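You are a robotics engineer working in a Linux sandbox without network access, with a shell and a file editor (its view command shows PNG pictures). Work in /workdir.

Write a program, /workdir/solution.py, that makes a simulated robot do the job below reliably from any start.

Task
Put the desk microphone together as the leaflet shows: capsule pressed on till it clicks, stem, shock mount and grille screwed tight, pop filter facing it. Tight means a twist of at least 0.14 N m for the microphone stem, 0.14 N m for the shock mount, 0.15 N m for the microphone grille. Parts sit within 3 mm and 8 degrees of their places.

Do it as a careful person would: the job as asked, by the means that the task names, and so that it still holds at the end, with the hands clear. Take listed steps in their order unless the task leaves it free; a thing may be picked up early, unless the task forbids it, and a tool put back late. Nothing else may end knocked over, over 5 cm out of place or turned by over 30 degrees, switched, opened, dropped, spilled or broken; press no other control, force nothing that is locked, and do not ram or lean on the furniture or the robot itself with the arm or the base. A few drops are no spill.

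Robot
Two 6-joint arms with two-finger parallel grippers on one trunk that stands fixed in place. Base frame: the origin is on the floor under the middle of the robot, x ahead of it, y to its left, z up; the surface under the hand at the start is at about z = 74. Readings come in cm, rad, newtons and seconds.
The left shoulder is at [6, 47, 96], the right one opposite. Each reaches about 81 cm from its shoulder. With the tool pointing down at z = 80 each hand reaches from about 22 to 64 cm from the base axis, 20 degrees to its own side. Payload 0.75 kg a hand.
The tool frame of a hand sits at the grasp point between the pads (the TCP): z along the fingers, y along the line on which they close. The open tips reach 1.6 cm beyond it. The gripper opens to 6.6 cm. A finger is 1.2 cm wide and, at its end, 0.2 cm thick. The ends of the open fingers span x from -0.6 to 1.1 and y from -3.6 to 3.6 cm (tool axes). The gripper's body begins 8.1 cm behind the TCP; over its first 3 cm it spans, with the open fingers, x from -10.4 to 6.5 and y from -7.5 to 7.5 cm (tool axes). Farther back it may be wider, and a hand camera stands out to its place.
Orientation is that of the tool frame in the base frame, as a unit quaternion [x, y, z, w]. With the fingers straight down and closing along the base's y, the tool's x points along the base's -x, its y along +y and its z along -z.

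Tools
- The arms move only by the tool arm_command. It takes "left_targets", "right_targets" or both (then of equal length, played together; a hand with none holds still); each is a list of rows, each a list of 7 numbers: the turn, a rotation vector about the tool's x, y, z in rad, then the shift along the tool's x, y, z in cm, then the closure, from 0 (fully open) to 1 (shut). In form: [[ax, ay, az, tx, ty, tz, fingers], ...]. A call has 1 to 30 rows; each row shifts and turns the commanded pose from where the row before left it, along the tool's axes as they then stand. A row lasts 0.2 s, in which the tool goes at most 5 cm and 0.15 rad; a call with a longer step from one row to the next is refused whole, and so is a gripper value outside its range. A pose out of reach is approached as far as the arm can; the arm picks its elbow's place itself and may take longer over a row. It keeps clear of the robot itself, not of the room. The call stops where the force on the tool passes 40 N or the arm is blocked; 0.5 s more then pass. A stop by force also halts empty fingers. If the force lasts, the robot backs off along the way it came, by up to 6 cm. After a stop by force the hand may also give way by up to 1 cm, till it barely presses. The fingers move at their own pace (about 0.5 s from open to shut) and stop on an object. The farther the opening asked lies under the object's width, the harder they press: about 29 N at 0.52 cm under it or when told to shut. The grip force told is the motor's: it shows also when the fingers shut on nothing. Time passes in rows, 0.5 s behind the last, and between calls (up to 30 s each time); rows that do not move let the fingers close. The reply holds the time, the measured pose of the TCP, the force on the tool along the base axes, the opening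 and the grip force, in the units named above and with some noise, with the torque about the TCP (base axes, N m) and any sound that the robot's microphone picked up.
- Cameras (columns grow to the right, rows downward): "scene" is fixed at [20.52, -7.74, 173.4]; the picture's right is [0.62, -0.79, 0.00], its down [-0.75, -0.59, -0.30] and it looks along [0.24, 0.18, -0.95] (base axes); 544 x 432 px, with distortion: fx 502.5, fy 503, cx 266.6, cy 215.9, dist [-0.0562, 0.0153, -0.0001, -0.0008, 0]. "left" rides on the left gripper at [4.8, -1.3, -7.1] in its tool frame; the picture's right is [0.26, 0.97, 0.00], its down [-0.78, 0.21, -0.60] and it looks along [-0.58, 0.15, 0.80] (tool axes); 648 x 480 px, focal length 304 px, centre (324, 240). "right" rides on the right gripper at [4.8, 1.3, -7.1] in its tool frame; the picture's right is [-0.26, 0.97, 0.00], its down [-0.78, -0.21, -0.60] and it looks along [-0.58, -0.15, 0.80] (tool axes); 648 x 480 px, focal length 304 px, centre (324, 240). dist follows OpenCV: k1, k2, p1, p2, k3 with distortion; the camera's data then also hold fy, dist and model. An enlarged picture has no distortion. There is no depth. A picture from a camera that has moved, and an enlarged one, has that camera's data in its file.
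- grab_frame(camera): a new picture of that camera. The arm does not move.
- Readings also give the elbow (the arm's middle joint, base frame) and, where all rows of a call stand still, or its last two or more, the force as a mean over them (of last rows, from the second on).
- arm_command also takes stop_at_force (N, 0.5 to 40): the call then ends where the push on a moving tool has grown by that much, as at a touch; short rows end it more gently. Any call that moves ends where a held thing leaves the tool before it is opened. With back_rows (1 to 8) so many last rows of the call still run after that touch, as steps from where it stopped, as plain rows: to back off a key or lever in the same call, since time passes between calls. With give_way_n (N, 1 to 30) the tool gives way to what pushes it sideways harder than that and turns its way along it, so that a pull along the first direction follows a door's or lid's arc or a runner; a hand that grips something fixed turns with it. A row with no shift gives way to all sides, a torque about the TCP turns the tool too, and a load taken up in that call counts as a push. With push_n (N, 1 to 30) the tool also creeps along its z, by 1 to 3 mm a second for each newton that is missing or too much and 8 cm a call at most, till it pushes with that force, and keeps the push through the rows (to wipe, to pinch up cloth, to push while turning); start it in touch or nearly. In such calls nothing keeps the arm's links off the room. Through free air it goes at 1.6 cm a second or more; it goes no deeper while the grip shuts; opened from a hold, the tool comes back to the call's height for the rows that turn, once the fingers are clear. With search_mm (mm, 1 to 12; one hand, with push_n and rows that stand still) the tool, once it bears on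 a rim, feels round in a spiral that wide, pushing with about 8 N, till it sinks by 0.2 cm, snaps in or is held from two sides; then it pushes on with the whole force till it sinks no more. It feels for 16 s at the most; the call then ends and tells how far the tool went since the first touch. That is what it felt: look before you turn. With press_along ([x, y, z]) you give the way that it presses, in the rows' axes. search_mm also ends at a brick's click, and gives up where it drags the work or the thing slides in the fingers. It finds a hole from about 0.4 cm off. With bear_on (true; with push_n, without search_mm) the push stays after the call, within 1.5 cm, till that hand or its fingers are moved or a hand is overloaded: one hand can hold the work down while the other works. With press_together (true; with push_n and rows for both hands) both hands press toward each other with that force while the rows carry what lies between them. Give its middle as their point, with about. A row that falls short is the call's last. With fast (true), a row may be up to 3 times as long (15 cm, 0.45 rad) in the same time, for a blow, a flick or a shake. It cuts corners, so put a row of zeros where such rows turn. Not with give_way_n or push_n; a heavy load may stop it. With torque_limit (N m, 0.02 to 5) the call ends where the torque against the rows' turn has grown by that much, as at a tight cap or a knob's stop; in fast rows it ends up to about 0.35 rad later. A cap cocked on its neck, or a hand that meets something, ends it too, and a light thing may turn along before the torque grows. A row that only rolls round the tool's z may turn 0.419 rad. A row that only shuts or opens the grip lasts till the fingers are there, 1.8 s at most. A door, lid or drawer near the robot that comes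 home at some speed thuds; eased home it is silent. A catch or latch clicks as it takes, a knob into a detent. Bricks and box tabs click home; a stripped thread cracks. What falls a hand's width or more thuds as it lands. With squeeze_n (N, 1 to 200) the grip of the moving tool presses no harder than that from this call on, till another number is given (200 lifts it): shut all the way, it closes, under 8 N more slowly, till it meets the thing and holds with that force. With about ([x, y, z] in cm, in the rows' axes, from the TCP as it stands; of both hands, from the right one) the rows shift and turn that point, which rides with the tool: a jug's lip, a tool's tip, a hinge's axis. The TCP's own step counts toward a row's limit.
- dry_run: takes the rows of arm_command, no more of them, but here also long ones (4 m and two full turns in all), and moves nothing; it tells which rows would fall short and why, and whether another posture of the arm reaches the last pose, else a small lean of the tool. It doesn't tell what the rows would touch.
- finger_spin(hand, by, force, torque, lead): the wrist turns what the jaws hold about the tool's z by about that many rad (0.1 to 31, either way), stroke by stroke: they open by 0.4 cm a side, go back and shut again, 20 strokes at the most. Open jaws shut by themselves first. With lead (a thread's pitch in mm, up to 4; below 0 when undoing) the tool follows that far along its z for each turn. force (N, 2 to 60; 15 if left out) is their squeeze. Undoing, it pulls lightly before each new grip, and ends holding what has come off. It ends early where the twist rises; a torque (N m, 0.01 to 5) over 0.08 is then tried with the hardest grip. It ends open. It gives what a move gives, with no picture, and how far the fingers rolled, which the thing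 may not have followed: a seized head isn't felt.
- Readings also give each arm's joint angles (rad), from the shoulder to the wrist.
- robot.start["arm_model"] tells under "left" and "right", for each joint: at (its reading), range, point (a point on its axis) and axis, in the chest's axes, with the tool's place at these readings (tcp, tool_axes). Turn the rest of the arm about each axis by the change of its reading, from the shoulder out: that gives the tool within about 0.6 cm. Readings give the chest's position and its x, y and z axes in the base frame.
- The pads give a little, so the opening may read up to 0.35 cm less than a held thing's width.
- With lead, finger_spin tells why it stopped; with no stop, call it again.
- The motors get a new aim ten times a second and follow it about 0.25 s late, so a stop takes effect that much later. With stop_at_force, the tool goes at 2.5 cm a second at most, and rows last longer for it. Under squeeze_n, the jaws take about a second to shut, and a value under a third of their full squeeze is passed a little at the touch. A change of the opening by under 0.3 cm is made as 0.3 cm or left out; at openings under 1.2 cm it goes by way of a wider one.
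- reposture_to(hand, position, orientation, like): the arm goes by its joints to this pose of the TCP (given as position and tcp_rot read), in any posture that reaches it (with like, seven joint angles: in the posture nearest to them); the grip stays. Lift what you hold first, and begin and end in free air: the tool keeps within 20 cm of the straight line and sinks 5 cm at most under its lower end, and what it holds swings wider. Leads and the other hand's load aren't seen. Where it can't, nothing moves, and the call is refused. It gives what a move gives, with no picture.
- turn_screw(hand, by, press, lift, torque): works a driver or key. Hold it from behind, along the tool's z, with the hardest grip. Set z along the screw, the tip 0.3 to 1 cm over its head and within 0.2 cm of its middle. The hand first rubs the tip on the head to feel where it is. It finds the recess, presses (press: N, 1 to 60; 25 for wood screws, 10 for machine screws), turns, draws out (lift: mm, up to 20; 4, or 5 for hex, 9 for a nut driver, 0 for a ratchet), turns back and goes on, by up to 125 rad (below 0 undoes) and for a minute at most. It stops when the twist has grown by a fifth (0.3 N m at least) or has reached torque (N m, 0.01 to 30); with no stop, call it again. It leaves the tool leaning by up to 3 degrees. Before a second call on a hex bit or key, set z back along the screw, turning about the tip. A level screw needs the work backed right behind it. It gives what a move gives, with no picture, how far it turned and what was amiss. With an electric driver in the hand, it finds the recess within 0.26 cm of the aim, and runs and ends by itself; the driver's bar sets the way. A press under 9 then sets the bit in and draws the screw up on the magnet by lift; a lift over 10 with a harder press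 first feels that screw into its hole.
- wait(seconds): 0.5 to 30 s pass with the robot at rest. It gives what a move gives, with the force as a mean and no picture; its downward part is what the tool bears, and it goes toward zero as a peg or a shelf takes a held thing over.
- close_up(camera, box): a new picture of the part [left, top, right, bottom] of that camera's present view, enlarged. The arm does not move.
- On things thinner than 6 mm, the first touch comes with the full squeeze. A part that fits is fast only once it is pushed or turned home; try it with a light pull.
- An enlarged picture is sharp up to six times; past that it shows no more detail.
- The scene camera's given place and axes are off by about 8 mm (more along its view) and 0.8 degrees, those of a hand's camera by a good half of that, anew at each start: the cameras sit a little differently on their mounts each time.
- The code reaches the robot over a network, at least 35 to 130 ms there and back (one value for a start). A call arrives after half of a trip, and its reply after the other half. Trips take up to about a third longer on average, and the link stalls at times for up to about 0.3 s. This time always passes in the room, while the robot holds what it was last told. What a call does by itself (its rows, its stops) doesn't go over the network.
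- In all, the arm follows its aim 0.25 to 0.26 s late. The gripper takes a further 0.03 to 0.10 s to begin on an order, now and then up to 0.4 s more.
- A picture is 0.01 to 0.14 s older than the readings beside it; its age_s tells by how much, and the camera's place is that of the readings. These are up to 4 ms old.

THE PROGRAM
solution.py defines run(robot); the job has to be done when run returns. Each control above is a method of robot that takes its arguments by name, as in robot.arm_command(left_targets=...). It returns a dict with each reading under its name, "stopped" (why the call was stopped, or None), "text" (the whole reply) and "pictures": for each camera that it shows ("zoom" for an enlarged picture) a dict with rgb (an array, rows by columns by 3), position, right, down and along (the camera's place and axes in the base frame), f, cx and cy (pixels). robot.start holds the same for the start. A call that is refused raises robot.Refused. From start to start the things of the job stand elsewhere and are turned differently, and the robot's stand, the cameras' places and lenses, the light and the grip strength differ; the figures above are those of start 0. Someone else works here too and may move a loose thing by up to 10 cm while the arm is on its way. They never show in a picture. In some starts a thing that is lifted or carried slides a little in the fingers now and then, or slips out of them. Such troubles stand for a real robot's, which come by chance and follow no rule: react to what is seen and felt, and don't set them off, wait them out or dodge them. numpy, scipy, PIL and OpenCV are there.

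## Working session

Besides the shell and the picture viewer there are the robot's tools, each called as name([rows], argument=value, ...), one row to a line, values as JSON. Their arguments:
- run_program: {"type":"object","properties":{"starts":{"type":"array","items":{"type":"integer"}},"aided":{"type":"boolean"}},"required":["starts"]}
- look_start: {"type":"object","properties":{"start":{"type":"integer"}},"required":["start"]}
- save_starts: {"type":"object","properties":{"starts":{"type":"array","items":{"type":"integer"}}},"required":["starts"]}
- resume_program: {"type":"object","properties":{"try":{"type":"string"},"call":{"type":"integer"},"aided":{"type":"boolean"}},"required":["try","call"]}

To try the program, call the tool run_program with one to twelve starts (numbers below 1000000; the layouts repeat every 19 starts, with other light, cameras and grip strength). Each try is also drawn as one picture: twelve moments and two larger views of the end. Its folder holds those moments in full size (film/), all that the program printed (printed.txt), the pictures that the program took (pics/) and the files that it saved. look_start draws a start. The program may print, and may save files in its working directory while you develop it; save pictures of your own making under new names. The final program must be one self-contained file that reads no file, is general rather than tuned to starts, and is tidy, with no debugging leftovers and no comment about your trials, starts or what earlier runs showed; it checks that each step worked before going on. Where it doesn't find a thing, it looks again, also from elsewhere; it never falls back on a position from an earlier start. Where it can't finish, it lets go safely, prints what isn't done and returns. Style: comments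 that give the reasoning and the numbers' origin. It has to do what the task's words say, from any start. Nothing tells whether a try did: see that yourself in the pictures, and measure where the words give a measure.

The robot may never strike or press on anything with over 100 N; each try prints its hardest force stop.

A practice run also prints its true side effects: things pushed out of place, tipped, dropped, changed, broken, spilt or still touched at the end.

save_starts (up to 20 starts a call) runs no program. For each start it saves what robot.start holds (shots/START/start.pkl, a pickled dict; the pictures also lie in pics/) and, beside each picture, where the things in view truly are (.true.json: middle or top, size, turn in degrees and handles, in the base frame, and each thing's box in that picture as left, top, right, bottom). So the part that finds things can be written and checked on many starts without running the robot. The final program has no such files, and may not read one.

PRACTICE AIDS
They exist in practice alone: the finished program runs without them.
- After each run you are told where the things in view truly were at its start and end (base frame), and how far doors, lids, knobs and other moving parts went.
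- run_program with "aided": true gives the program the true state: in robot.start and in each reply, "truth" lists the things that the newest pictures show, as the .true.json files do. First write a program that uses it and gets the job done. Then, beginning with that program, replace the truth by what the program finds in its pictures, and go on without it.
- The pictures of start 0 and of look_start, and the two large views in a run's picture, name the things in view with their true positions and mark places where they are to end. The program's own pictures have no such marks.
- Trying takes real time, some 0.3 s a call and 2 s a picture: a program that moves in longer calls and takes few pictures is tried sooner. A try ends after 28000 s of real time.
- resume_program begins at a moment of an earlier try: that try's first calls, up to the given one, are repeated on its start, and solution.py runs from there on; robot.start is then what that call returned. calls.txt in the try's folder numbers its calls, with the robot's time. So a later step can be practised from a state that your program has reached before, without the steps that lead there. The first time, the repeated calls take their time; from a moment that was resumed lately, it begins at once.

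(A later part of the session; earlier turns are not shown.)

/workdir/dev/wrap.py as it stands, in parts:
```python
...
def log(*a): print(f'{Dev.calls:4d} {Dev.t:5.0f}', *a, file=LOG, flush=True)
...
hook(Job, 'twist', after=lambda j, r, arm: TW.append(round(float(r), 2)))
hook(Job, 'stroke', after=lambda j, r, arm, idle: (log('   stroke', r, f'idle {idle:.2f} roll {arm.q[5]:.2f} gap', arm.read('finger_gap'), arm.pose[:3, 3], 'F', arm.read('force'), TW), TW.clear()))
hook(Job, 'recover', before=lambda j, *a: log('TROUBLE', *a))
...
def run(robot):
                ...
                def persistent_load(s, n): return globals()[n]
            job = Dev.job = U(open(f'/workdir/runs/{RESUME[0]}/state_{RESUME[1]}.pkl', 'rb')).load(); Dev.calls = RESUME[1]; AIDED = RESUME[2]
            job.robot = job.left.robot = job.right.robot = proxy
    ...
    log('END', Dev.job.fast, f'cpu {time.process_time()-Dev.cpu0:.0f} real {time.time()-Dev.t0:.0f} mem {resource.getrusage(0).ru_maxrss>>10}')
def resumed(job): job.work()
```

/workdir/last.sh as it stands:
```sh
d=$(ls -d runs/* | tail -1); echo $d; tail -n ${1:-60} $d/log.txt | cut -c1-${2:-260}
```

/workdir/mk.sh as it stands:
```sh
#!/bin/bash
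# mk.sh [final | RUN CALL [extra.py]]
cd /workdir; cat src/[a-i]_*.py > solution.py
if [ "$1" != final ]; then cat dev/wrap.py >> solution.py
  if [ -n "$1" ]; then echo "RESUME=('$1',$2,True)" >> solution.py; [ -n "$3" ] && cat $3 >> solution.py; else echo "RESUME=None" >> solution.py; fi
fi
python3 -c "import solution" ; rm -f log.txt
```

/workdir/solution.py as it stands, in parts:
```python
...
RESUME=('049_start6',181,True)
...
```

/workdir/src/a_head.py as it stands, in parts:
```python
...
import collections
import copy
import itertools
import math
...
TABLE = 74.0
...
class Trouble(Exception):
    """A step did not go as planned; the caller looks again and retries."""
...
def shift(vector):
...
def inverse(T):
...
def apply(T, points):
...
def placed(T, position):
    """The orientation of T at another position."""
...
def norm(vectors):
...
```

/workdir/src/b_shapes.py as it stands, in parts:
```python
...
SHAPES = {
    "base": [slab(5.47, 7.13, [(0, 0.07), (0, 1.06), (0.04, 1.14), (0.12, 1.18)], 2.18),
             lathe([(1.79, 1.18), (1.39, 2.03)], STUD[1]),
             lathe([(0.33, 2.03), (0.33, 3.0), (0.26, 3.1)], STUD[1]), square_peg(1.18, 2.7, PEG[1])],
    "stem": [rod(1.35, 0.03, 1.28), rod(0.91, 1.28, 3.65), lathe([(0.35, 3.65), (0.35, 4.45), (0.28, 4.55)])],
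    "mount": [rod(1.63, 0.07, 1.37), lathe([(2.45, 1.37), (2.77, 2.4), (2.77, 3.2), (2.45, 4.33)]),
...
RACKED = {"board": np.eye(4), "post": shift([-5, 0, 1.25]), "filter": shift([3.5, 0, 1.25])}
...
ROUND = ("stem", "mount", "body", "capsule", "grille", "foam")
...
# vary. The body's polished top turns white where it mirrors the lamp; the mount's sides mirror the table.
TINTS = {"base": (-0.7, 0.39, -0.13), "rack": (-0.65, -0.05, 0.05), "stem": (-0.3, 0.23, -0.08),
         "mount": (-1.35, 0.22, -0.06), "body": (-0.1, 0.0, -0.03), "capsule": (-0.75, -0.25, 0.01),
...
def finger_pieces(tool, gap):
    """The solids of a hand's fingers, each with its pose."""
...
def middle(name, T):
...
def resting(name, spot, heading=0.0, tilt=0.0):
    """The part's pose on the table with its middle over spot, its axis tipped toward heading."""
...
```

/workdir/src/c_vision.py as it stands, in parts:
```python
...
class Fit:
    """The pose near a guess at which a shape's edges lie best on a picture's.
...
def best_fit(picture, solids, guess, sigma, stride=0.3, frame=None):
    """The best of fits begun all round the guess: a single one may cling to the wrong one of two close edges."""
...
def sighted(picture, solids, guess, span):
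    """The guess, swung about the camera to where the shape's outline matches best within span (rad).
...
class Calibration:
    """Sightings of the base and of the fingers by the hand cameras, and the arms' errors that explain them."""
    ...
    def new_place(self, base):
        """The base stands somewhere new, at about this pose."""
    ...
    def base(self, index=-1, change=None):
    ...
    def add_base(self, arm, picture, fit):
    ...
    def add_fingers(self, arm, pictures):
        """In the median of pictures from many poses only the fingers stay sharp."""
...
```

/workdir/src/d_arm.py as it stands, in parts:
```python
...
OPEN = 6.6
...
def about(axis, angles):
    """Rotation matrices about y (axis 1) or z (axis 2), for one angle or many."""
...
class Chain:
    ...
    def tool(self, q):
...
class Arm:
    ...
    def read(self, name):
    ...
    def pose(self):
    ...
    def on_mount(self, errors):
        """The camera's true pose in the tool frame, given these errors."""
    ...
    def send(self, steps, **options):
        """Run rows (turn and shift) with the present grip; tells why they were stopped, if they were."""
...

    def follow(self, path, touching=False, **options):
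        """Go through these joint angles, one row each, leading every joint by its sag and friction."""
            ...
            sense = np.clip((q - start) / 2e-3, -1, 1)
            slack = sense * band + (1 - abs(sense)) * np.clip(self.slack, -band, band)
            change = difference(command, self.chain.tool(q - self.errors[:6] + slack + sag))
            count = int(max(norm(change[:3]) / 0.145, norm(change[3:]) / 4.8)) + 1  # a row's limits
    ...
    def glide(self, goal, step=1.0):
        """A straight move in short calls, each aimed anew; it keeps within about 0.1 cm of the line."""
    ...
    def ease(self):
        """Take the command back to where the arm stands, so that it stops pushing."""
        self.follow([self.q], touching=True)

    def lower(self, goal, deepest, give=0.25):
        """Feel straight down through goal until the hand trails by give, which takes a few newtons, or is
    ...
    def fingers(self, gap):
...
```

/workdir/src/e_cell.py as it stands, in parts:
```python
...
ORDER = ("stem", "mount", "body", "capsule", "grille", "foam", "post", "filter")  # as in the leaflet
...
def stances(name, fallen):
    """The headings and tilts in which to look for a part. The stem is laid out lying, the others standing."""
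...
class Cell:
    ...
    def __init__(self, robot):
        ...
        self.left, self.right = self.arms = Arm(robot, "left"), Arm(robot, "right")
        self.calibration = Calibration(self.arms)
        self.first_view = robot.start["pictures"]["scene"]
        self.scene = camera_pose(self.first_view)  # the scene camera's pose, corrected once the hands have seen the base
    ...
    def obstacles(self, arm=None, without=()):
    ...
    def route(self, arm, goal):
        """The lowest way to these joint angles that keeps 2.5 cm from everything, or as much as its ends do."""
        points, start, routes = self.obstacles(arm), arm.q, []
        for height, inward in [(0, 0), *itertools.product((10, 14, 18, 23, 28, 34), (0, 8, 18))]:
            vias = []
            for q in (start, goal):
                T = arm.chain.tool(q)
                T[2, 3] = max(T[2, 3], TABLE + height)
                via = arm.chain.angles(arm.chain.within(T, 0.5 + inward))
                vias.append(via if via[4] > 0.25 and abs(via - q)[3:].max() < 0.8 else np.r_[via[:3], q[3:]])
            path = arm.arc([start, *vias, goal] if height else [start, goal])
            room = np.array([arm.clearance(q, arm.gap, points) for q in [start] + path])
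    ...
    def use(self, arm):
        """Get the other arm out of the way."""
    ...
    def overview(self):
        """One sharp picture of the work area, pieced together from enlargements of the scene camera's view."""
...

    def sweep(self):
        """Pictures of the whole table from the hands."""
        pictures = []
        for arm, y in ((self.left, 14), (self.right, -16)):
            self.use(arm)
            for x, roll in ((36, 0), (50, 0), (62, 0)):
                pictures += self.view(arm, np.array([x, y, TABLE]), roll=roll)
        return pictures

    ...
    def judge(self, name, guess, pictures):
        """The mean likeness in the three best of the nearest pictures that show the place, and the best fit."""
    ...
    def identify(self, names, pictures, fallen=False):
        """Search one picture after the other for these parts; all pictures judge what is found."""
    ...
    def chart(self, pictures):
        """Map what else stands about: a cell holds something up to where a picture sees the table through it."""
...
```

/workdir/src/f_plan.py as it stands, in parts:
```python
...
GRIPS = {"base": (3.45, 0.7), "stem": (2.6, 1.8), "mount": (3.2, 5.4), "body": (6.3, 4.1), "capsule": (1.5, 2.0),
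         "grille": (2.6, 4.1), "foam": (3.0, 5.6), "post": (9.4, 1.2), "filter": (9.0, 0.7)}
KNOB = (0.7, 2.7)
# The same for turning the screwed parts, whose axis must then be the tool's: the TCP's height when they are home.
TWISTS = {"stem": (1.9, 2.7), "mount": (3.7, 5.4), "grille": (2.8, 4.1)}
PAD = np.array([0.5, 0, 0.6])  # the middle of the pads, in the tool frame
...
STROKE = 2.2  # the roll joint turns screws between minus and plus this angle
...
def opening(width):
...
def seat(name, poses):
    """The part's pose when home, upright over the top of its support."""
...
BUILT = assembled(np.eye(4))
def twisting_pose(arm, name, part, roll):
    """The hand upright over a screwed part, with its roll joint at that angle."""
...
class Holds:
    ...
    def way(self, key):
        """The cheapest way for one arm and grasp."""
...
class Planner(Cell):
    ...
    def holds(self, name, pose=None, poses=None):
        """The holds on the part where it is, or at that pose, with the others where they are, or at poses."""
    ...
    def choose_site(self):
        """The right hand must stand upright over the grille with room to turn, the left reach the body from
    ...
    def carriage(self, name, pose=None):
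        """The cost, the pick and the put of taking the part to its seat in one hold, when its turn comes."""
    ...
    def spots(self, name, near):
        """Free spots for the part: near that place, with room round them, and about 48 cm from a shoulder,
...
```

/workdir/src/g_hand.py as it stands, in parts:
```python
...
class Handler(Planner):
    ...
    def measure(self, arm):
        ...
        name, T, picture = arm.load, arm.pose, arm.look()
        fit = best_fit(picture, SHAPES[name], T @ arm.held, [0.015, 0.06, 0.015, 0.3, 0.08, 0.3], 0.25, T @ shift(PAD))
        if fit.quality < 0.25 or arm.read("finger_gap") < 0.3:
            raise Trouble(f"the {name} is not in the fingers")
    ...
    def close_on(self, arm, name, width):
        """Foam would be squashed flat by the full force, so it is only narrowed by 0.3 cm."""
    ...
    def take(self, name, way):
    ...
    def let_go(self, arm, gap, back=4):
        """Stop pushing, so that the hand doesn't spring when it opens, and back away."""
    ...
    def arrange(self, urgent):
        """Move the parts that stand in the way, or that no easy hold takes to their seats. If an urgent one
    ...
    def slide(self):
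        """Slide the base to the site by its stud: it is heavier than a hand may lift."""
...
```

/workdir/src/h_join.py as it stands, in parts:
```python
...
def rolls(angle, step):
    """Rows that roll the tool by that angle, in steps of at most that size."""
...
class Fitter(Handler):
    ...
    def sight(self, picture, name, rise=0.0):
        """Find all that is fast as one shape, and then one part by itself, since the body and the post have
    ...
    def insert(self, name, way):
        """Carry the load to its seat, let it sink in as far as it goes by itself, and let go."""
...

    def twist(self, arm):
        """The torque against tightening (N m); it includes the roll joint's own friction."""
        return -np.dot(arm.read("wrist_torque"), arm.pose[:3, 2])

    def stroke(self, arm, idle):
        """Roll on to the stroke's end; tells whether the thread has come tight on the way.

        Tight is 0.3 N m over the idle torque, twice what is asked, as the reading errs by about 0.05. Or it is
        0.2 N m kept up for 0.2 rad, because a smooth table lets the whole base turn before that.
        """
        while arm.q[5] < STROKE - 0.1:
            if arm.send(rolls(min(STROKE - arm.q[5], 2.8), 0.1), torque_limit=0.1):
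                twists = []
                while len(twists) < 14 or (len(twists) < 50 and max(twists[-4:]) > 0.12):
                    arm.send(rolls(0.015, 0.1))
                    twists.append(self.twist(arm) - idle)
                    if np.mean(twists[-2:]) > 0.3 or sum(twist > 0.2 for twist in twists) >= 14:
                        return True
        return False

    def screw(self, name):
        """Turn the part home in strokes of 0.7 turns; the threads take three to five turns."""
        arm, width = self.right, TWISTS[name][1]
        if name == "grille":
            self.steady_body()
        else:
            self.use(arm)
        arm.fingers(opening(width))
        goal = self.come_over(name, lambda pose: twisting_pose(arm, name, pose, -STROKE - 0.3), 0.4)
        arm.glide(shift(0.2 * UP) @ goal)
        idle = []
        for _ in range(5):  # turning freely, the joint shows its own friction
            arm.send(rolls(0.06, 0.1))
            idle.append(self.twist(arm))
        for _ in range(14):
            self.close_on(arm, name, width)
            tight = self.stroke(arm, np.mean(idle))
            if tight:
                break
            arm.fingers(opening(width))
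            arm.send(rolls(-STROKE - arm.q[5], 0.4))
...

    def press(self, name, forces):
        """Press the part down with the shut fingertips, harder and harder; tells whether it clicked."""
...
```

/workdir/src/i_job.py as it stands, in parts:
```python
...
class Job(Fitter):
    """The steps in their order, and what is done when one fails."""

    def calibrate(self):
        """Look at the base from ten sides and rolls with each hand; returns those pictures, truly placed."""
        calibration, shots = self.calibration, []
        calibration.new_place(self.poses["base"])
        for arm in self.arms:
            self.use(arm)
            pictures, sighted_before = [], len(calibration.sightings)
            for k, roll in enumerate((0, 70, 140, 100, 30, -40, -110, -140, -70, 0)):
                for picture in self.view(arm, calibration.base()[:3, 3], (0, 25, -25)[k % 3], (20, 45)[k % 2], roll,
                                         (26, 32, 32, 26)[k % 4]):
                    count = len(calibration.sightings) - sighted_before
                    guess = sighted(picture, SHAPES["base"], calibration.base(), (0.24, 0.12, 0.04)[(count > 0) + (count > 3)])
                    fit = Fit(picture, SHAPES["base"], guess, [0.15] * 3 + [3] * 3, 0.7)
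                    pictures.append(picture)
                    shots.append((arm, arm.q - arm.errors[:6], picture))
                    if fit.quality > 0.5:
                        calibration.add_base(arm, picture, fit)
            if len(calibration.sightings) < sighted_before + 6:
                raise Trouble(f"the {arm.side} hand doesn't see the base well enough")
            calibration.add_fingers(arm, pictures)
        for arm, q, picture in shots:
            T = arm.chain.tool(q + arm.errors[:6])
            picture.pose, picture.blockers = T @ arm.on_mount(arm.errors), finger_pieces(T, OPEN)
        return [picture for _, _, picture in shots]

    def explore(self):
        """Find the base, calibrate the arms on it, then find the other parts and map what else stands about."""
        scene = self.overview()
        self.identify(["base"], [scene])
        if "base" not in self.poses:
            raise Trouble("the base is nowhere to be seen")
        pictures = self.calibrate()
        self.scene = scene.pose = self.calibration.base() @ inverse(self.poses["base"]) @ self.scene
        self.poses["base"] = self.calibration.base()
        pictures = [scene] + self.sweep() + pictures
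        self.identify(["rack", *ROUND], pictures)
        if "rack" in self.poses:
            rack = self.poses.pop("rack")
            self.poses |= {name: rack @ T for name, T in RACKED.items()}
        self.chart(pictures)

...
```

```bash
cd /workdir; python3 - <<'E'
from sub import sub
sub('''    def follow(self, path, touching=False, **options):''','''    def follow(self, path, touching=False, lead=1, **options):''',
'''            slack = sense * band + (1 - abs(sense)) * np.clip(self.slack, -band, band)
''','''            slack = lead * (sense * band + (1 - abs(sense)) * np.clip(self.slack, -band, band))
''',
'''        """Take the command back to where the arm stands, so that it stops pushing."""
        self.follow([self.q], touching=True)
''','''        """Take the command back to where the arm stands, so that it neither pushes nor creeps on when jolted."""
        self.follow([self.q], touching=True, lead=0)
''',
# in-hand
'''        fit = best_fit(picture, SHAPES[name], T @ arm.held, [0.015, 0.06, 0.015, 0.3, 0.08, 0.3], 0.25, T @ shift(PAD))
''','''        planned = inverse(arm.way.grasp.tool)
        guess = T @ shift(PAD - apply(planned @ inverse(arm.held), PAD)) @ planned  # as planned, but slid as last seen
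        fit = best_fit(picture, SHAPES[name], guess, [0.003, 0.015, 0.003, 0.3, 0.08, 0.3], 0.25, T @ shift(PAD))
''',
# routes
'''        """The lowest way to these joint angles that keeps 2.5 cm from everything, or as much as its ends do."""
        points, start, routes = self.obstacles(arm), arm.q, []
        for height, inward in [(0, 0), *itertools.product((10, 14, 18, 23, 28, 34), (0, 8, 18))]:
''','''        """The lowest way to these joint angles that keeps 2.5 cm from everything, or as much as its ends do.

        Only a short way is direct; others pass at least 11 cm up, over any loose part that has been moved unseen.
        """
        points, start, routes = self.obstacles(arm), arm.q, []
        least = 12.6 + (GRIPS[arm.load][0] if arm.load else 0)
        options = list(itertools.product(least + np.array([0, 4, 8, 13, 19]), (0, 8, 18)))
        short = norm((arm.chain.tool(goal) - arm.pose)[:2, 3]) < 5
        for height, inward in [(0, 0)] * int(short) + options:
''',
'''    def sweep(self):
        """Pictures of the whole table from the hands."""
''','''    def sweep(self, aside=0):
        """Pictures of the whole table from the hands."""
''','''            for x, roll in ((36, 0), (50, 0), (62, 0)):
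                pictures += self.view(arm, np.array([x, y, TABLE]), roll=roll)
''','''            for x in (34, 48, 62):
                pictures += self.view(arm, np.array([x, y, TABLE]), aside)
''')
s=open('src/h_join.py').read()
a=s.index('    def twist(self'); b=s.index('    def press(self')
s=s[:a]+'''    def twist(self, arm):
        """The torque against tightening (N m)."""
        return -np.dot(arm.read("wrist_torque"), arm.pose[:3, 2])

    def stroke(self, arm):
        """Roll on to the stroke's end; tells whether the thread has come tight on the way.

        A free thread takes up to 0.1 N m and the reading errs by 0.05, so tight is 0.35 N m, which leaves
        well over the 0.15 asked. Or it is 0.25 N m kept up for 0.3 rad: then the whole base turns, or the pads slip.
        """
        while arm.q[5] < STROKE - 0.1:
            if arm.send(rolls(min(STROKE - arm.q[5], 2.8), 0.1), torque_limit=0.18):
                twists = []
                while len(twists) < 10 or (len(twists) < 30 and max(twists[-3:]) > 0.17):
                    arm.send(rolls(0.02, 0.1))
                    twists.append(self.twist(arm))
                    if np.mean(twists[-2:]) > 0.35 or sum(twist > 0.25 for twist in twists) >= 15:
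                        return True
        return False

    def screw(self, name):
        """Turn the part home in strokes of 0.7 turns; the threads take three to five turns."""
        arm, width = self.right, TWISTS[name][1]
        if name == "grille":
            self.steady_body()
        else:
            self.use(arm)
        arm.fingers(opening(width))
        goal = self.come_over(name, lambda pose: twisting_pose(arm, name, pose, -STROKE), 0.4)
        for _ in range(14):
            arm.glide(goal)
            arm.ease()
            self.close_on(arm, name, width)
            tight = self.stroke(arm)
            if tight:
                break
            arm.fingers(opening(width))
            arm.send(rolls(-STROKE - arm.q[5], 0.4))
        self.let_go(arm, opening(width), 5)
        if name == "grille":
            self.let_go(self.left, OPEN, 7)
        if not tight:
            raise Trouble(f"the {name} doesn't come tight")

'''+s[b:]
open('src/h_join.py','w').write(s)
sub('"stem": (1.9, 2.7), "mount": (3.7, 5.4)','"stem": (2.2, 2.6), "mount": (3.9, 5.4)','KNOB = (0.7, 2.7)','KNOB = (0.7, 2.6)',
"lambda j, r, arm, idle: (log('   stroke', r, f'idle {idle:.2f} roll","lambda j, r, arm: (log('   stroke', r, f'end {-np.dot(arm.read(\"wrist_torque\"), arm.pose[:3, 2]):.2f} roll",
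"def resumed(job): job.work()","def resumed(job): job.persist()")
s=open('src/i_job.py').read()
a=s.index('    def calibrate(self')
s=s[:a]+'''    def calibrate(self):
        """Look at the base from ten sides and rolls with each hand; returns those pictures, truly placed."""
        calibration = self.calibration = Calibration(self.arms)
        calibration.new_place(self.poses["base"])
        shots = []
        for arm in self.arms:
            self.use(arm)
            pictures, count = [], 0
            for k, roll in enumerate((0, 70, 140, 100, 30, -40, -110, -140, -70, 0)):
                view = (0, 25, -25)[k % 3], (20, 45)[k % 2], roll, (26, 32, 32, 26)[k % 4]
                for picture in self.view(arm, calibration.base()[:3, 3], *view):
                    span = 0.24 if count == 0 else 0.12 if count < 4 else 0.04  # the aim gets surer with each view
                    guess = sighted(picture, SHAPES["base"], calibration.base(), span)
                    fit = Fit(picture, SHAPES["base"], guess, [0.15] * 3 + [3] * 3, 0.7)
                    pictures.append(picture)
                    shots.append((arm, arm.q - arm.errors[:6], picture))
                    if fit.quality > 0.5:
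                        calibration.add_base(arm, picture, fit)
                        count += 1
            if count < 6:
                raise Trouble(f"the {arm.side} hand doesn't see the base well enough")
            calibration.add_fingers(arm, pictures)
        for arm, q, picture in shots:
            T = arm.chain.tool(q + arm.errors[:6])
            picture.pose, picture.blockers = T @ arm.on_mount(arm.errors), finger_pieces(T, OPEN)
        return [picture for _, _, picture in shots]

    def search(self, names, pictures):
        """Find these parts; those that don't show may have fallen over, and are then looked for from elsewhere."""
        self.identify(names, pictures)
        for aside in (None, 25, -25):
            missing = [name for name in names if name not in self.poses]
            if missing and aside:
                pictures[1:1] = self.sweep(aside)
            self.identify(missing, pictures[:7], fallen=True)
        if "rack" in self.poses:
            rack = self.poses.pop("rack")
            self.poses |= {name: rack @ T for name, T in RACKED.items()}

    def explore(self):
        """Find the base, calibrate the arms on it, then find the other parts and map what else stands about."""
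        self.poses = {}
        scene = self.overview()
        self.search(["base"], [scene])
        if "base" not in self.poses:
            raise Trouble("the base is nowhere to be seen")
        pictures = self.calibrate()
        self.scene = scene.pose = self.calibration.base() @ inverse(self.poses["base"]) @ self.scene
        self.poses["base"] = self.calibration.base()
        pictures = [scene] + self.sweep() + pictures
        self.search(["rack", *ROUND], pictures)
        self.chart(pictures)
        self.explored = True

    def seated(self, name):
        """Whether a look from the side shows the part on its seat."""
        self.use(self.right)
        pictures = self.view(self.right, middle(name, seat(name, self.poses)), lean=45, distance=26)
        self.poses[name] = seat(name, self.poses)
        if not pictures or self.sight(pictures[0], name, 0.4 * (name in TWISTS)) < 0.45:
            del self.poses[name]
        return name in self.poses

    def survey(self):
        """Check on every part, and search for those that are not where they were."""
        pictures = [self.overview()] + self.sweep()
        for name in [name for name in self.poses if name not in self.built[1:]]:
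            score, self.poses[name] = self.judge(name, self.poses[name], pictures)
            if score < 0.3:
                del self.poses[name]
        self.search(["base"], pictures)
        if "base" not in self.poses:
            raise Trouble("the base is nowhere to be seen")
        self.built = self.fast.copy()
        self.poses |= {name: self.poses["base"] @ BUILT[name] for name in self.built}
        for name in ORDER[len(self.fast) - 1:][:1]:  # the part in work may or may not be on its seat
            if (name not in self.poses or self.poses[name][2, 3] > TABLE + 1.6) and self.seated(name):
                self.built.append(name)
        missing = [name for name in ORDER if name not in self.poses]
        self.search(["rack"] * (not RACKED.keys() & self.poses.keys()) + missing, pictures)

    def work(self):
        for name in ORDER:
            if name not in self.poses:
                raise Trouble(f"the {name} is nowhere to be seen")
        if not self.built[1:]:
            self.choose_site()
            self.arrange([])
            self.slide()
        for name in ORDER:
            if name not in self.built:
                if self.carriage(name)[0] >= 10:
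                    self.arrange([name])
                _, pick, put = self.carriage(name)
                self.take(name, pick)
                self.insert(name, put)
            if name not in self.fast:
                self.fasten(name)
        self.use(None)

    def unload(self, arm):
        """Set the load down on a free spot, in whatever stance the present hold allows, or else where it is."""
        name = arm.load
        ways = (self.holds(name, resting(name, spot, *stance)).way(arm.way.key)
                for spot in self.spots(name, arm.pose[:3, 3])[:12] for stance in stances(name, True)[::3])
        try:
            self.put(next(way for way in ways if way.cost < np.inf))
        except (Trouble, StopIteration):
            if arm.load and arm.read("finger_gap") > 0.3:
                arm.lower(arm.pose, arm.pose[2, 3] - TABLE)

    def recover(self):
        """Get both hands empty and clear, whatever they were doing."""
        for arm in reversed(self.arms):
            if arm.load and arm.read("finger_gap") > 0.3:
                self.unload(arm)
            if abs(arm.q - self.homes[arm]).max() > 0.1:
                self.let_go(arm, opening(arm.read("finger_gap")))
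        self.use(None)
        for arm in self.arms:
            arm.fingers(OPEN)

    def persist(self):
        """After any trouble, let go, look at everything again and go on from what is found."""
        for attempt in range(12):
            try:
                if attempt:
                    self.recover()
                if not self.explored:
                    self.explore()
                elif attempt:
                    self.survey()
                return self.work()
            except (Trouble, self.robot.Refused) as trouble:
                print(f"Looking again: {trouble}.")
        with contextlib.suppress(Trouble, self.robot.Refused):
            self.recover()
        print("Not done:", ", ".join(name for name in ORDER if name not in self.fast) or "taking the hands away")


def run(robot):
    Job(robot).persist()
'''
s=s.replace('''is done when one fails."""
''','''is done when one fails."""

    explored = False
''')
open('src/i_job.py','w').write(s)
sub('import copy\n','import contextlib\nimport copy\n',
'''        self.calibration = Calibration(self.arms)
        self.first''','''        self.first''',
'TINTS = {"base": (-0.7, 0.39, -0.13), "rack": (-0.65, -0.05, 0.05),','TINTS = {"base": (-0.7, 0.39, -0.13), "rack": (-0.65, -0.05, 0.05), "board": (-0.5, -0.1, 0.08),\n        ',
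"AIDED = RESUME[2]","AIDED = RESUME[2]; job.explored = True")
E
./mk.sh 049_start6 131
```

```text
(no output)
```

resume_program(try="049_start6", call=131, aided=true)

```text
start 6: the program ran to its end; ended at 2283 s after 1135 calls; force stops 0; side effects: none; picture: runs/051_start6/film.png
truly, at the start (base frame, cm): microphone base middle [59.1, 6.3, 75.6], turned 90.0 degrees; microphone body middle [34.4, 29.4, 78.6], turned 179.0 degrees; foam windshield middle [64.1, -18.4, 76.8], turned 171.0 degrees; pop filter post middle [54.7, -8.7, 81.0], turned -114.0 degrees; pop filter middle [51.2, -16.5, 80.2], turned -114.0 degrees; microphone stem middle [42.3, 4.9, 75.2], turned -173.0 degrees; shock mount middle [58.9, 19.3, 76.2], turned -32.0 degrees; microphone capsule middle [48.7, 25.4, 74.9], turned 28.0 degrees; microphone grille middle [42.6, 19.4, 76.2], turned 179.0 degrees; peg board middle [52.6, -13.3, 75.2], turned -114.0 degrees; red sign letter middle [42.5, 36.0, 77.6], turned -98.0 degrees
truly, at the end (base frame, cm): microphone base middle [34.5, -14.0, 75.6], turned 116.0 degrees; microphone body middle [33.0, -14.7, 86.1], turned 22.0 degrees; foam windshield middle [64.1, -18.4, 76.8], turned 171.0 degrees; pop filter post middle [54.7, -8.7, 81.0], turned -114.0 degrees; pop filter middle [51.2, -16.5, 80.2], turned -114.0 degrees; microphone stem middle [33.0, -14.7, 78.5], turned -121.0 degrees; shock mount middle [33.0, -14.7, 82.1], turned -127.0 degrees; microphone grille middle [33.3, -15.5, 91.9], turned 31.0 degrees; pink sign letter middle [43.0, 45.5, 77.6], turned -75.0 degrees; red sign letter middle [42.5, 36.0, 77.6], turned -98.0 degrees; purple sign letter middle [42.5, 55.0, 77.6],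 turned -102.0 degrees; wooden grip middle [48.0, -56.0, 77.7], turned -90.0 degrees; orange sign letter middle [43.0, 64.5, 77.6], turned 80.0 degrees; sign rail middle [53.0, 55.0, 75.5], turned -90.0 degrees; grey sign letter middle [63.0, 50.0, 77.6], turned -85.0 degrees; green sign letter middle [63.5, 40.0, 77.6], turned 105.0 degrees
truly, parts that move: light switch rocker turns from -7 (shut) to 7 (open) degrees: 7 at the start, 7 to 7 on the way, 7 at the end
Looking again: the stem is not where it was expected.
Looking again: the microphone is not where it was.
Looking again: the microphone is not where it was.
Looking again: the grille is nowhere to be seen.
Looking again: the grille is nowhere to be seen.
Looking again: the grille is not where it was expected.
Looking again: the grille is nowhere to be seen.
Looking again: the grille is nowhere to be seen.
Looking again: the grille is nowhere to be seen.
Looking again: the grille is nowhere to be seen.
Looking again: the grille is nowhere to be seen.
Looking again: the grille is nowhere to be seen.
Not done: grille, foam, post, filter
```

```bash
cd /workdir; sh last.sh 220 170 | grep -v CHECKP
```

```text
runs/051_start6
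 201   344    find base q0.84 d [ 0.3  0.  -0.1] [ 0.03  0.03 -0.02] err [-0.11  0.63 -0.09] tilt 0 pic 22
 206   348    gap 0.7
 208   352    let go right None None F [-3.6, 3.9, 0.4]
 217   358    find base q0.49 d [ 0.1 -0.1 -0.6] [ 0.05 -0.    0.07] err [ 0.26 -0.02 -0.02] tilt 0 pic 23
 217   358 GRIP stem r lean0 c0.0 at[ 35.9 -21.   74. ] q[ 0.7  0.5  1.9 -0.   0.7 -0.1]
 220   362    find stem q0.85 d [ 0.2 -0.2  0. ] [ 0.06  0.05 -0.09] err [-0.05  0.57 -0.05] tilt 0 pic 24
 225   366    find stem q0.87 d [ 0.3 -0.2  0. ] [0.01 0.02 0.08] err [-0.09  0.52  0.04] tilt 0 pic 25
 230   370    gap 1.78
 235   373    measure stem q0.78 d [ 0.1 -0.1  0. ] [ 0.03  0.02 -0.01] err [-0.09  0.49 -0.09] tilt 0 pic 26
 235   373 INSERT stem r lean0 c0.2 at[32.5 -9.9 76.2] q[ 1.   0.6  1.6  0.   0.9 -0.7]
 239   380    measure stem q0.73 d [0.2 0.  0. ] [ 0.02 -0.    0.04] err [ 0.03  0.46 -0.08] tilt 1 pic 27
 239   380    sight built q0.29 d [ 0.1  0.  -0.1] [ 0.08 -0.03 -0.07] err [ 0.33 -0.05 -0.07] tilt 0 pic 27
 239   380 !! trouble: the microphone is not where it was
 239   380 TROUBLE
 239   380 PUT r lean0 c5.2 at[32.  7. 74.] q[ 1.1  1.2  0.6  0.   1.4 -2.5]
 241   386    measure stem q0.78 d [-0.1  0.2  0. ] [-0.01 -0.   -0.04] err [0.2  1.02 0.01] tilt 1 pic 28
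 248   392    let go right stem [32.09  7.19 73.95] F [-1.1, 0.1, 11.0]
 254   396    find stem q0.82 d [ 0.   0.3 -0. ] [-0.08 -0.02 -0.08] err [ 0.06  1.   -0.04] tilt 0 pic 29
 255   398    let go right None None F [0.7, 0.3, -1.4]
 286   442 poses grille[42. 19.]:[-0.66 -0.22  0.25] mount[59. 20.]:[-0.32  0.86 -0.08] capsule[48. 26.]:[-0.26  0.53 -0.02] foam[ 64. -17.]:[ 0.11  1.06 -0.26] body[34. 
 286   442 site [ 33.  -14.   73.8]
 286   442 GRIP base r lean-0 c0.0 at[33.7 -8.7 73.8] q[ 0.9  0.6  1.6  0.   0.9 -0.1]
 289   458    find base q0.91 d [0.1 0.2 0.2] [-0.08 -0.01  0.12] err [-0.08  0.55 -0.09] tilt 0 pic 45
 293   460    find base q0.83 d [ 0.2  0.  -0.1] [-0.04  0.01 -0.01] err [-0.09  0.52 -0.1 ] tilt 0 pic 46
 298   465    gap 0.7
 300   468    let go right None None F [-1.3, 5.5, -4.3]
 309   474    find base q0.60 d [ 0.2 -0.2  3.1] [ 0.03 -0.04  0.09] err [ 0.1   0.47 -0.01] tilt 0 pic 47
 309   474 GRIP stem r lean10 c0.7 at[31.7  6.9 74. ] q[ 1.1  1.   0.9 -0.   1.1  0.1]
 312   480    find stem q0.76 d [-0.1 -0.1 -0. ] [ 0.01  0.03 -0.04] err [-0.24  0.67 -0.08] tilt 0 pic 48
 316   483    find stem q0.74 d [ 0.1 -0.   0. ] [ 0.05  0.01 -0.02] err [-0.22  0.65 -0.1 ] tilt 0 pic 49
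 321   487    gap 1.78
 326   490    measure stem q0.72 d [ 0.4 -0.3 -0. ] [ 0.01 -0.03 -0.08] err [-0.17  0.6  -0.26] tilt 0 pic 50
 326   490 INSERT stem r lean10 c0.3 at[ 32.9 -14.3  76.2] q[ 0.9  0.4  1.9 -0.   0.6  0.1]
 331   498    measure stem q0.76 d [ 0.1 -0.1 -0. ] [ 0.04  0.03 -0.1 ] err [ 0.03  0.57 -0.32] tilt 2 pic 51
 331   498    sight built q0.54 d [-0.  -0.1  1.1] [-0.04  0.01  0.03] err [0.06 0.48 0.03] tilt 0 pic 51
 333   500    measure stem q0.75 d [ 0.3 -0.3  0. ] [-0.02  0.    0.07] err [-0.04  0.55 -0.29] tilt 1 pic 52
 333   500    sight built q0.66 d [-0.1  0.   2.1] [-0.04  0.02 -0.03] err [ 0.02  0.5  -0.03] tilt 0 pic 52
 340   506    tap [-0.39  0.32] at [-0.25  0.47 -0.23] F [-2.4, -2.2, 11.6]
 345   509    tap [0. 0.] at [ 0.03  0.05 -0.57] F [0.8, 0.7, -0.8]
 349   512    let go right stem [ 32.9  -14.21  76.46] F [-5.1, -7.1, 17.6]
 355   516    sight built q0.94 d [0.1 0.3 4. ] [-0.07  0.15 -0.13] err [-0.04  0.55 -0.13] tilt 0 pic 53
 355   516    sight stem q0.75 d [ 0.4 -1.  -0. ] [-0.07 -0.08  0.24] err [-0.1   0.51  0.01] tilt 0 pic 53
 359   523    sight built q0.93 d [-0.1  0.5  0.2] [ 0.13  0.11 -0.11] err [ 0.1   0.67 -0.11] tilt 0 pic 54
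 359   523    sight stem q0.77 d [ 0.1  0.4 -0. ] [ 0.09 -0.04  0.3 ] err [0.27 0.68 0.1 ] tilt 0 pic 54
 369   541    stroke False end 0.01 roll 2.20 gap 2.52 [ 33.01 -14.23  78.08] F [0.4, 0.8, -1.6] []
 376   558    stroke False end 0.09 roll 2.20 gap 2.44 [ 33.03 -14.24  78.12] F [-1.0, -1.6, -0.2] []
 383   574    stroke False end 0.03 roll 2.21 gap 2.52 [ 33.02 -14.23  78.14] F [-1.0, -1.4, -0.3] []
 390   593    stroke False end 0.07 roll 2.20 gap 2.44 [ 32.83 -14.16  78.19] F [-0.2, 0.2, -0.9] []
 397   610    stroke False end -0.02 roll 2.21 gap 2.48 [ 33.01 -14.03  78.19] F [0.3, 0.8, -0.6] []
 417   638    stroke True end 0.42 roll 1.45 gap 2.44 [ 32.9  -14.08  78.19] F [-0.5, -0.3, 3.3] [-0.11, 0.07, 0.2, 0.23, 0.27, 0.27, 0.3, 0.29, 0.29, 0.33, 0.33, 0.35, 0
 417   638    let go right None None F [-0.5, -0.3, 3.3]
 423   643 GRIP mount l lean30 c0.8 at[58.6 20.2 73.9] q[-0.6  0.8  1.4  0.5  0.6 -0.9]
 428   658    find mount q0.75 d [ 0.2 -0.4  0. ] [ 0.19 -0.01 -0.13] err [-0.4   1.2  -0.22] tilt 0 pic 55
 432   661    find mount q0.75 d [ 0.1 -0.1 -0. ] [ 0.05 -0.04 -0.01] err [-0.39  1.24 -0.23] tilt 0 pic 56
 437   666    gap 5.66
 442   669    measure mount q0.80 d [0.  0.1 0. ] [ 0.11  0.05 -0.02] err [-0.43  1.26 -0.22] tilt 0 pic 57
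 442   669 INSERT mount l lean30 c1.3 at[ 33.2 -14.1  80.5] q[-1.2  0.9  0.9  0.   0.8 -0. ]
 447   679    measure mount q0.80 d [ 0.1 -0.   0. ] [ 0.  0. -0.] err [ 0.34  0.44 -0.17] tilt 0 pic 58
 447   679    sight built q0.71 d [ 0.  -0.1 -3.5] [ 0.51 -0.3   0.04] err [0.3  0.66 0.04] tilt 0 pic 58
 447   679    sight stem q0.72 d [-0.3 -0.5  0. ] [0.   0.01 0.01] err [0.24 0.6  0.05] tilt 0 pic 58
 450   681    measure mount q0.80 d [ 0.1 -0.   0. ] [-0.    0.01  0.  ] err [ 0.36  0.37 -0.  ] tilt 1 pic 59
 450   681    sight built q0.80 d [-0.   0.1 -0.7] [ 0.05 -0.16 -0.08] err [ 0.36  0.5  -0.08] tilt 0 pic 59
 450   681    sight stem q0.63 d [-0.1 -0.5 -0. ] [-0.    0.03  0.  ] err [ 0.29  0.46 -0.08] tilt 0 pic 59
 457   688    tap [0.47 0.17] at [ 0.62  0.01 -0.06] F [0.6, -1.5, 8.7]
 463   692    tap [0. 0.] at [ 0.08  0.01 -0.54] F [-1.8, 4.3, 0.3]
 466   695    let go left mount [ 33.66 -14.62  80.21] F [-4.8, 9.8, 10.6]
 472   699    sight built q0.85 d [-0.2  0.1  0. ] [ 0.    0.05 -0.09] err [ 0.36  0.56 -0.09] tilt 0 pic 60
 472   699    sight mount q0.83 d [-0.  -0.1  0. ] [ 0.06 -0.08 -0.01] err [ 0.37  0.43 -0.2 ] tilt 0 pic 60
 478   718    sight built q0.94 d [0.2 0.1 0.2] [-0.25  0.18 -0.11] err [ 0.11  0.73 -0.11] tilt 0 pic 61
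 478   718    sight mount q0.79 d [-0.1  0.6 -0. ] [0.04 0.05 0.02] err [ 0.14  0.68 -0.19] tilt 0 pic 61
 489   737    stroke False end 0.02 roll 2.20 gap 5.48 [ 33.27 -14.27  83.56] F [-1.1, -1.2, -1.1] []
 496   754    stroke False end 0.02 roll 2.20 gap 5.4 [ 33.22 -14.34  83.51] F [0.9, 0.7, 0.5] []
 503   774    stroke False end 0.06 roll 2.20 gap 5.66 [ 33.21 -14.14  83.64] F [-0.8, 0.2, -1.8] []
 510   792    stroke False end 0.04 roll 2.20 gap 5.51 [ 33.34 -14.35  83.65] F [-0.7, 0.4, -1.0] []
 517   811    stroke False end 0.01 roll 2.20 gap 5.59 [ 33.44 -14.39  83.61] F [1.6, 0.0, 0.4] []
 529   832    stroke True end 0.46 roll 1.41 gap 5.62 [ 33.14 -14.08  83.65] F [0.9, 0.0, 0.2] [-0.1, 0.03, 0.22, 0.3, 0.46]
 529   832    let go right None None F [0.9, 0.0, 0.2]
 535   837 GRIP body l lean40 c2.1 at[33.7 29.9 73.9] q[-0.8  0.5  1.9  0.5  1.3 -2.6]
 539   848    find body q0.93 d [-0.1 -0.   0. ] [ 0.01  0.14 -0.11] err [-0.82  0.59 -0.19] tilt 0 pic 62
 544   852    find body q0.90 d [-0. -0.  0.] [ 0.03  0.11 -0.  ] err [-0.8   0.58 -0.2 ] tilt 0 pic 63
 549   857    gap 4.11
 554   860    measure body q0.88 d [ 0.1  0.  -0. ] [-0.06 -0.    0.  ] err [-0.8   0.62 -0.16] tilt 0 pic 64
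 554   860 INSERT body l lean40 c0.8 at[ 33.4 -14.2  81.9] q[-1.1  0.8  1.1 -0.1  0.6  0.1]
 559   871    measure body q0.86 d [-0.7 -0.3 -0. ] [ 0.04 -0.08  0.01] err [ 0.46  0.42 -0.15] tilt 1 pic 65
 559   871    sight built q0.73 d [-0.   0.  -0.1] [ 0.05  0.14 -0.06] err [-0.14  1.17 -0.06] tilt 0 pic 65
 559   871    sight mount q0.59 d [ 0. -0. -0.] [ 0. -0. -0.] err [ 0.31  0.59 -0.07] tilt 0 pic 65
 562   873    measure body q0.83 d [-0.3 -0.1  0. ] [-0.   -0.   -0.01] err [ 0.41  0.42 -0.13] tilt 1 pic 66
 562   873    sight built q0.54 d [-0.  0. -0.] [ 0.06 -0.06  0.01] err [-0.08  1.11  0.01] tilt 0 pic 66
 562   873    sight mount q0.60 d [-0.1  0.  -0. ] [-0.01 -0.   -0.01] err [0.36 0.54 0.  ] tilt 0 pic 66
 570   880    tap [0. 0.] at [ 0.01 -0.01 -1.02] F [0.8, -0.4, -1.3]
 582   890    let go left body [ 33.43 -14.38  81.39] F [-1.6, 1.7, 6.5]
 588   894    sight built q0.55 d [-0.  0.  0.] [-0.02 -0.12 -0.02] err [-0.1   0.99 -0.02] tilt 0 pic 67
 588   894    sight body q0.84 d [ 0.1  0.1 -0. ] [ 0.05  0.03 -0.1 ] err [ 0.41  0.44 -0.07] tilt 0 pic 67
 589   895 GRIP capsule l lean40 c4.3 at[48.4 25.9 74. ] q[-0.7  1.   1.1  0.5  1.5 -2.4]
 593   904    find capsule q0.75 d [-0.1 -0.  -0. ] [ 0.04  0.04 -0.12] err [-0.66  0.73 -0.14] tilt 0 pic 68
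 597   906    find capsule q0.74 d [-0.1 -0.1 -0. ] [-0.04  0.02 -0.09] err [-0.66  0.76 -0.24] tilt 0 pic 69
 602   910    gap 1.96
 607   913    measure capsule q0.82 d [ 0. -0. -0.] [-0.02  0.04 -0.  ] err [-0.66  0.82 -0.26] tilt 0 pic 70
 607   913 INSERT capsule l lean40 c2.7 at[ 33.4 -14.3  89.9] q[-1.1  0.8  1.  -0.1  0.7  0.1]
 613   925    measure capsule q0.70 d [-0.4 -0.1  0. ] [-0.01  0.1  -0.11] err [ 0.36  0.6  -0.15] tilt 5 pic 71
 613   925    sight built q0.87 d [ 0.2  0.2 -0.1] [ 0.01  0.08 -0.16] err [-0.09  1.06 -0.16] tilt 0 pic 71
 613   925    sight body q0.90 d [0.2 0.2 0. ] [-0.02  0.01 -0.01] err [ 0.39  0.45 -0.12] tilt 0 pic 71
 615   926    measure capsule q0.76 d [-0.4 -0.2  0. ] [ 0.01 -0.03 -0.01] err [ 0.39  0.67 -0.33] tilt 5 pic 72
 615   926    sight built q0.85 d [ 0.2  0.2 -0.1] [ 0.01 -0.01 -0.12] err [-0.08  1.04 -0.12] tilt 0 pic 72
 615   926    sight body q0.89 d [ 0.1  0.2 -0. ] [-0.02  0.   -0.01] err [ 0.4   0.43 -0.08] tilt 0 pic 72
 622   932    tap [0.47 0.17] at [ 0.58  0.04 -0.05] F [-0.3, -0.9, 8.3]
 627   936    tap [0. 0.] at [ 0.04 -0.16 -0.09] F [-1.9, 2.3, 9.3]
 631   940    tap [0.   0.04] at [-0.01  0.05 -0.4 ] F [-1.1, 2.8, 0.7]
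 636   944    let go left capsule [ 33.52 -14.41  89.91] F [0.1, -1.1, 10.3]
 642   948    sight built q0.84 d [ 0.1  0.1 -0.1] [-0.02  0.03 -0.12] err [-0.09  1.07 -0.12] tilt 0 pic 73
 642   948    sight capsule q0.73 d [0.4 0.1 0. ] [ 0.02 -0.04  0.03] err [ 0.42  0.42 -0.29] tilt 0 pic 73
 648   966    sight built q0.45 d [ 0.  -0.  -0.3] [-0.42  0.08 -0.11] err [-0.51  1.14 -0.11] tilt 0 pic 74
 648   966    sight capsule q0.77 d [-0.1  0.1 -0. ] [ 0.02 -0.04 -0.02] err [-0.06  0.54 -0.23] tilt 0 pic 74
 665   984    HEARD snap
 669   987 GRIP grille l lean40 c1.9 at[41.9 19.2 74.3] q[-0.9  0.9  1.3  0.6  1.4 -2.4]
 673  1001    find grille q0.53 d [-0. -0.  0.] [0.09 0.26 0.03] err [-0.53  0.05  0.28] tilt 0 pic 75
 677  1003    find grille q0.53 d [-0.  -0.1 -0. ] [-0.08 -0.11 -0.04] err [-0.66 -0.45  0.25] tilt 0 pic 76
 682  1008    gap 3.96
 687  1011    measure grille q0.45 d [ 0.  0. -0.] [ 0.06  0.09 -0.19] err [-0.77 -0.32 -0.14] tilt 0 pic 77
 687  1011 INSERT grille l lean40 c1.4 at[ 32.9 -14.1  89.3] q[-1.1  0.7  1.  -0.1  0.7  0.1]
 695  1025    measure grille q0.50 d [ 0.  0. -0.] [-0.02 -0.05 -0.24] err [-0.02  1.34 -0.08] tilt 8 pic 78
 695  1025    sight built q0.86 d [ 0.2  0.1 -0.2] [ 0.43  0.01 -0.09] err [-0.07  1.14 -0.09] tilt 0 pic 78
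 695  1025    sight body q0.86 d [ 0.2  0.2 -0. ] [-0.01  0.01 -0.02] err [ 0.39  0.54 -0.07] tilt 0 pic 78
 697  1027    measure grille q0.53 d [ 0.1  0.  -0. ] [ 0.09 -0.41  0.14] err [0.08 0.94 0.05] tilt 8 pic 79
 697  1027    sight built q0.83 d [0.3 0.  0. ] [ 0.07 -0.01 -0.13] err [-0.    1.13 -0.13] tilt 0 pic 79
 697  1027    sight body q0.86 d [ 0.2  0.1 -0. ] [-0.01  0.02 -0.01] err [ 0.44  0.52 -0.1 ] tilt 0 pic 79
 702  1031    tap [0.47 0.17] at [0.51 0.01 0.31] F [-0.8, -0.3, 3.7]
 707  1036    tap [0. 0.] at [-0.11 -0.13  0.06] F [-0.9, 0.8, 7.2]
 711  1039    let go left grille [ 33.35 -14.38  89.83] F [-0.7, 2.6, 5.1]
 717  1043    sight built q0.82 d [ 0. -0. -0.] [-0.03 -0.06  0.  ] err [-0.03  1.07  0.  ] tilt 0 pic 80
 717  1043    sight grille q0.50 d [-0.1  0.4 -0. ] [ 0.09 -0.02 -0.02] err [0.19 1.29 0.09] tilt 13 pic 80
 722  1053    sight built q0.91 d [ 0.1 -0.1  0. ] [ 0.02 -0.34 -0.05] err [-0.02  0.72 -0.05] tilt 0 pic 81
 722  1053    sight body q0.90 d [-0.3  0.  -0. ] [ 0.   -0.02 -0.  ] err [ 0.4   0.15 -0.01] tilt 0 pic 81
 727  1057    sight built q0.71 d [ 0.2 -0.1 -0.2] [ 0.02  0.12 -0.02] err [ 0.    0.84 -0.02] tilt 0 pic 82
 727  1057    sight body q0.93 d [ 0.3 -0.1 -0. ] [ 0.01  0.01 -0.01] err [0.41 0.24 0.01] tilt 0 pic 82
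 735  1070    sight built q0.29 d [-0.3  0.2 -0.1] [-0.29  0.24  0.01] err [-0.28  1.08  0.01] tilt 0 pic 83
 735  1070 !! trouble: the microphone is not where it was
 735  1070 TROUBLE
 735  1070    let go right None None F [-1.5, -1.6, 0.2]
 740  1074    let go left None None F [-4.8, 8.1, 2.1]
 773  1136    sight built q0.78 d [0.3 0.2 0.3] [-0.06 -0.05 -0.1 ] err [-0.14  0.6  -0.1 ] tilt 0 pic 98
 773  1136    sight grille q0.15 d [ 0. -0.  0.] [ 0.01 -0.01 -0.02] err [-0.28  1.42 -0.16] tilt 13 pic 98
 802  1221 poses foam[ 65. -17.]:[ 0.49  1.42 -0.33] board[ 53. -12.]:[ 0.63  1.18 -0.27] post[55. -8.]:[ 0.32  1.21 -0.12] filter[ 52. -15.]:[ 0.65  1.23 -0.33] stem[ 33
 802  1221 !! trouble: the grille is nowhere to be seen
 802  1221 TROUBLE
 802  1221    let go right None None F [-2.9, -2.1, 0.2]
 833  1273    sight built q0.77 d [0.3 0.1 0.4] [-0.04 -0.01 -0.11] err [-0.09  0.67 -0.11] tilt 0 pic 126
 833  1273    sight grille q0.24 d [ 0.  0. -0.] [-0.   -0.01 -0.04] err [-0.25  1.4  -0.14] tilt 13 pic 126
 862  1358 poses foam[ 64. -17.]:[ 0.11  0.98 -0.33] board[ 53. -12.]:[ 0.65  1.18 -0.32] post[55. -8.]:[ 0.32  1.22 -0.12] filter[ 52. -15.]:[ 0.67  1.21 -0.37] stem[ 33
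 862  1358 !! trouble: the grille is nowhere to be seen
 862  1358 TROUBLE
 862  1358    let go right None None F [-3.3, -2.1, -1.2]
 893  1409    sight built q0.78 d [0.3 0.2 0.4] [-0.14  0.   -0.13] err [-0.17  0.67 -0.13] tilt 0 pic 154
 893  1409    sight grille q0.15 d [ 0.  0. -0.] [ 0.   -0.02 -0.07] err [-0.24  1.39 -0.2 ] tilt 13 pic 154
 894  1409 poses foam[ 65. -17.]:[ 0.54  1.38 -0.4 ] board[ 53. -12.]:[ 0.66  1.17 -0.36] post[55. -8.]:[ 0.32  1.22 -0.12] filter[ 52. -15.]:[ 0.68  1.2  -0.41] stem[ 33
 894  1409 GRIP grille l lean10 c1.2 at[60.6 52.5 76.2] q[ 0.1  0.9  1.1 -0.1  1.   0.6]
 898  1433    find grille q0.29 d [-0.  -0.  -1.5] [ 0.21  0.09 -0.04] err [ 30.31  65.62 -15.75] tilt 13 pic 156
 898  1433 !! trouble: the grille is not where it was expected
 898  1433 TROUBLE
 898  1433    let go left None None F [0.6, 0.4, 1.0]
 929  1479    sight built q0.82 d [0.3 0.2 0.5] [-0.12 -0.02 -0.1 ] err [-0.15  0.67 -0.1 ] tilt 0 pic 171
 929  1479    sight grille q0.17 d [ 0. -0.  0.] [-0.01 -0.02 -0.09] err [-0.24  1.41 -0.2 ] tilt 13 pic 171
 958  1566 poses foam[ 65. -17.]:[ 0.55  1.37 -0.46] board[ 53. -12.]:[ 0.67  1.16 -0.4 ] post[55. -8.]:[-0.16  0.85 -0.13] filter[ 51. -16.]:[-0.02  0.89 -0.36] stem[ 33
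 958  1566 !! trouble: the grille is nowhere to be seen
 958  1566 TROUBLE
 958  1566    let go right None None F [-3.2, -3.2, -1.2]
 989  1620    sight built q0.79 d [0.3 0.2 0.2] [-0.12 -0.09 -0.12] err [-0.18  0.6  -0.12] tilt 0 pic 199
 989  1620    sight grille q0.17 d [ 0. -0. -0.] [-0.03 -0.02 -0.14] err [-0.28  1.42 -0.24] tilt 13 pic 199
1018  1708 poses foam[ 65. -17.]:[ 0.58  1.35 -0.53] board[ 53. -12.]:[ 0.24  0.93 -0.35] post[54. -8.]:[-0.21  0.82 -0.12] filter[ 52. -15.]:[ 0.68  1.2  -0.41] stem[ 33
1018  1708 !! trouble: the grille is nowhere to be seen
1018  1708 TROUBLE
1018  1708    let go right None None F [-3.6, -1.6, -0.4]
1049  1761    sight built q0.79 d [0.3 0.2 0.3] [-0.08 -0.03 -0.12] err [-0.12  0.65 -0.12] tilt 0 pic 227
1049  1761    sight grille q0.22 d [-0.  0. -0.] [0.02 0.02 0.12] err [-0.23  1.45 -0.  ] tilt 13 pic 227
1078  1848 poses foam[ 65. -17.]:[ 0.61  1.33 -0.59] board[ 53. -12.]:[ 0.67  1.16 -0.39] post[55. -8.]:[ 0.32  1.21 -0.12] filter[ 51. -16.]:[-0.01  0.85 -0.36] stem[ 33
1078  1848 !! trouble: the grille is nowhere to be seen
1078  1848 TROUBLE
1078  1848    let go right None None F [-3.5, -1.7, -1.2]
1109  1901    sight built q0.78 d [0.3 0.2 0.3] [-0.09 -0.06 -0.1 ] err [-0.13  0.64 -0.1 ] tilt 0 pic 255
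1109  1901    sight grille q0.18 d [0. 0. 0.] [ 0.01 -0.03 -0.07] err [-0.22  1.4  -0.2 ] tilt 13 pic 255
1138  1987 poses foam[ 65. -17.]:[ 0.64  1.32 -0.66] board[ 53. -12.]:[ 0.67  1.15 -0.41] post[54. -8.]:[-0.22  0.88 -0.14] filter[ 51. -16.]:[ 0.03  0.9  -0.34] stem[ 33
1138  1987 !! trouble: the grille is nowhere to be seen
1138  1987 TROUBLE
1138  1987    let go right None None F [-3.3, -2.5, -1.3]
1169  2040    sight built q0.80 d [0.3 0.1 0.2] [-0.04 -0.03 -0.08] err [-0.12  0.62 -0.08] tilt 0 pic 283
1169  2040    sight grille q0.10 d [ 0. -0. -0.] [-0.01 -0.01 -0.06] err [-0.27  1.39 -0.17] tilt 13 pic 283
1198  2124 poses foam[ 65. -17.]:[ 0.68  1.3  -0.73] board[ 53. -12.]:[ 0.68  1.14 -0.44] post[55. -8.]:[ 0.33  1.21 -0.14] filter[ 51. -16.]:[ 0.    0.87 -0.34] stem[ 33
1198  2124 !! trouble: the grille is nowhere to be seen
1198  2124 TROUBLE
1198  2124    let go right None None F [-3.3, -2.2, -0.2]
1229  2177    sight built q0.78 d [0.3 0.1 0.3] [-0.04  0.01 -0.1 ] err [-0.1   0.67 -0.1 ] tilt 0 pic 311
1229  2177    sight grille q0.12 d [-0. -0. -0.] [-0.01  0.   -0.04] err [-0.29  1.41 -0.15] tilt 13 pic 311
1258  2263 poses foam[ 65. -17.]:[ 0.71  1.28 -0.79] board[ 53. -12.]:[ 0.16  0.86 -0.4 ] post[55. -8.]:[-0.17  0.9  -0.15] filter[ 52. -15.]:[ 0.67  1.21 -0.39] stem[ 33
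1258  2263 !! trouble: the grille is nowhere to be seen
1258  2263 TROUBLE
1258  2263    let go right None None F [-2.8, -2.3, -0.7]
1266  2283 END ['base', 'stem', 'mount', 'body', 'capsule'] cpu 304 real 1437 mem 412
```

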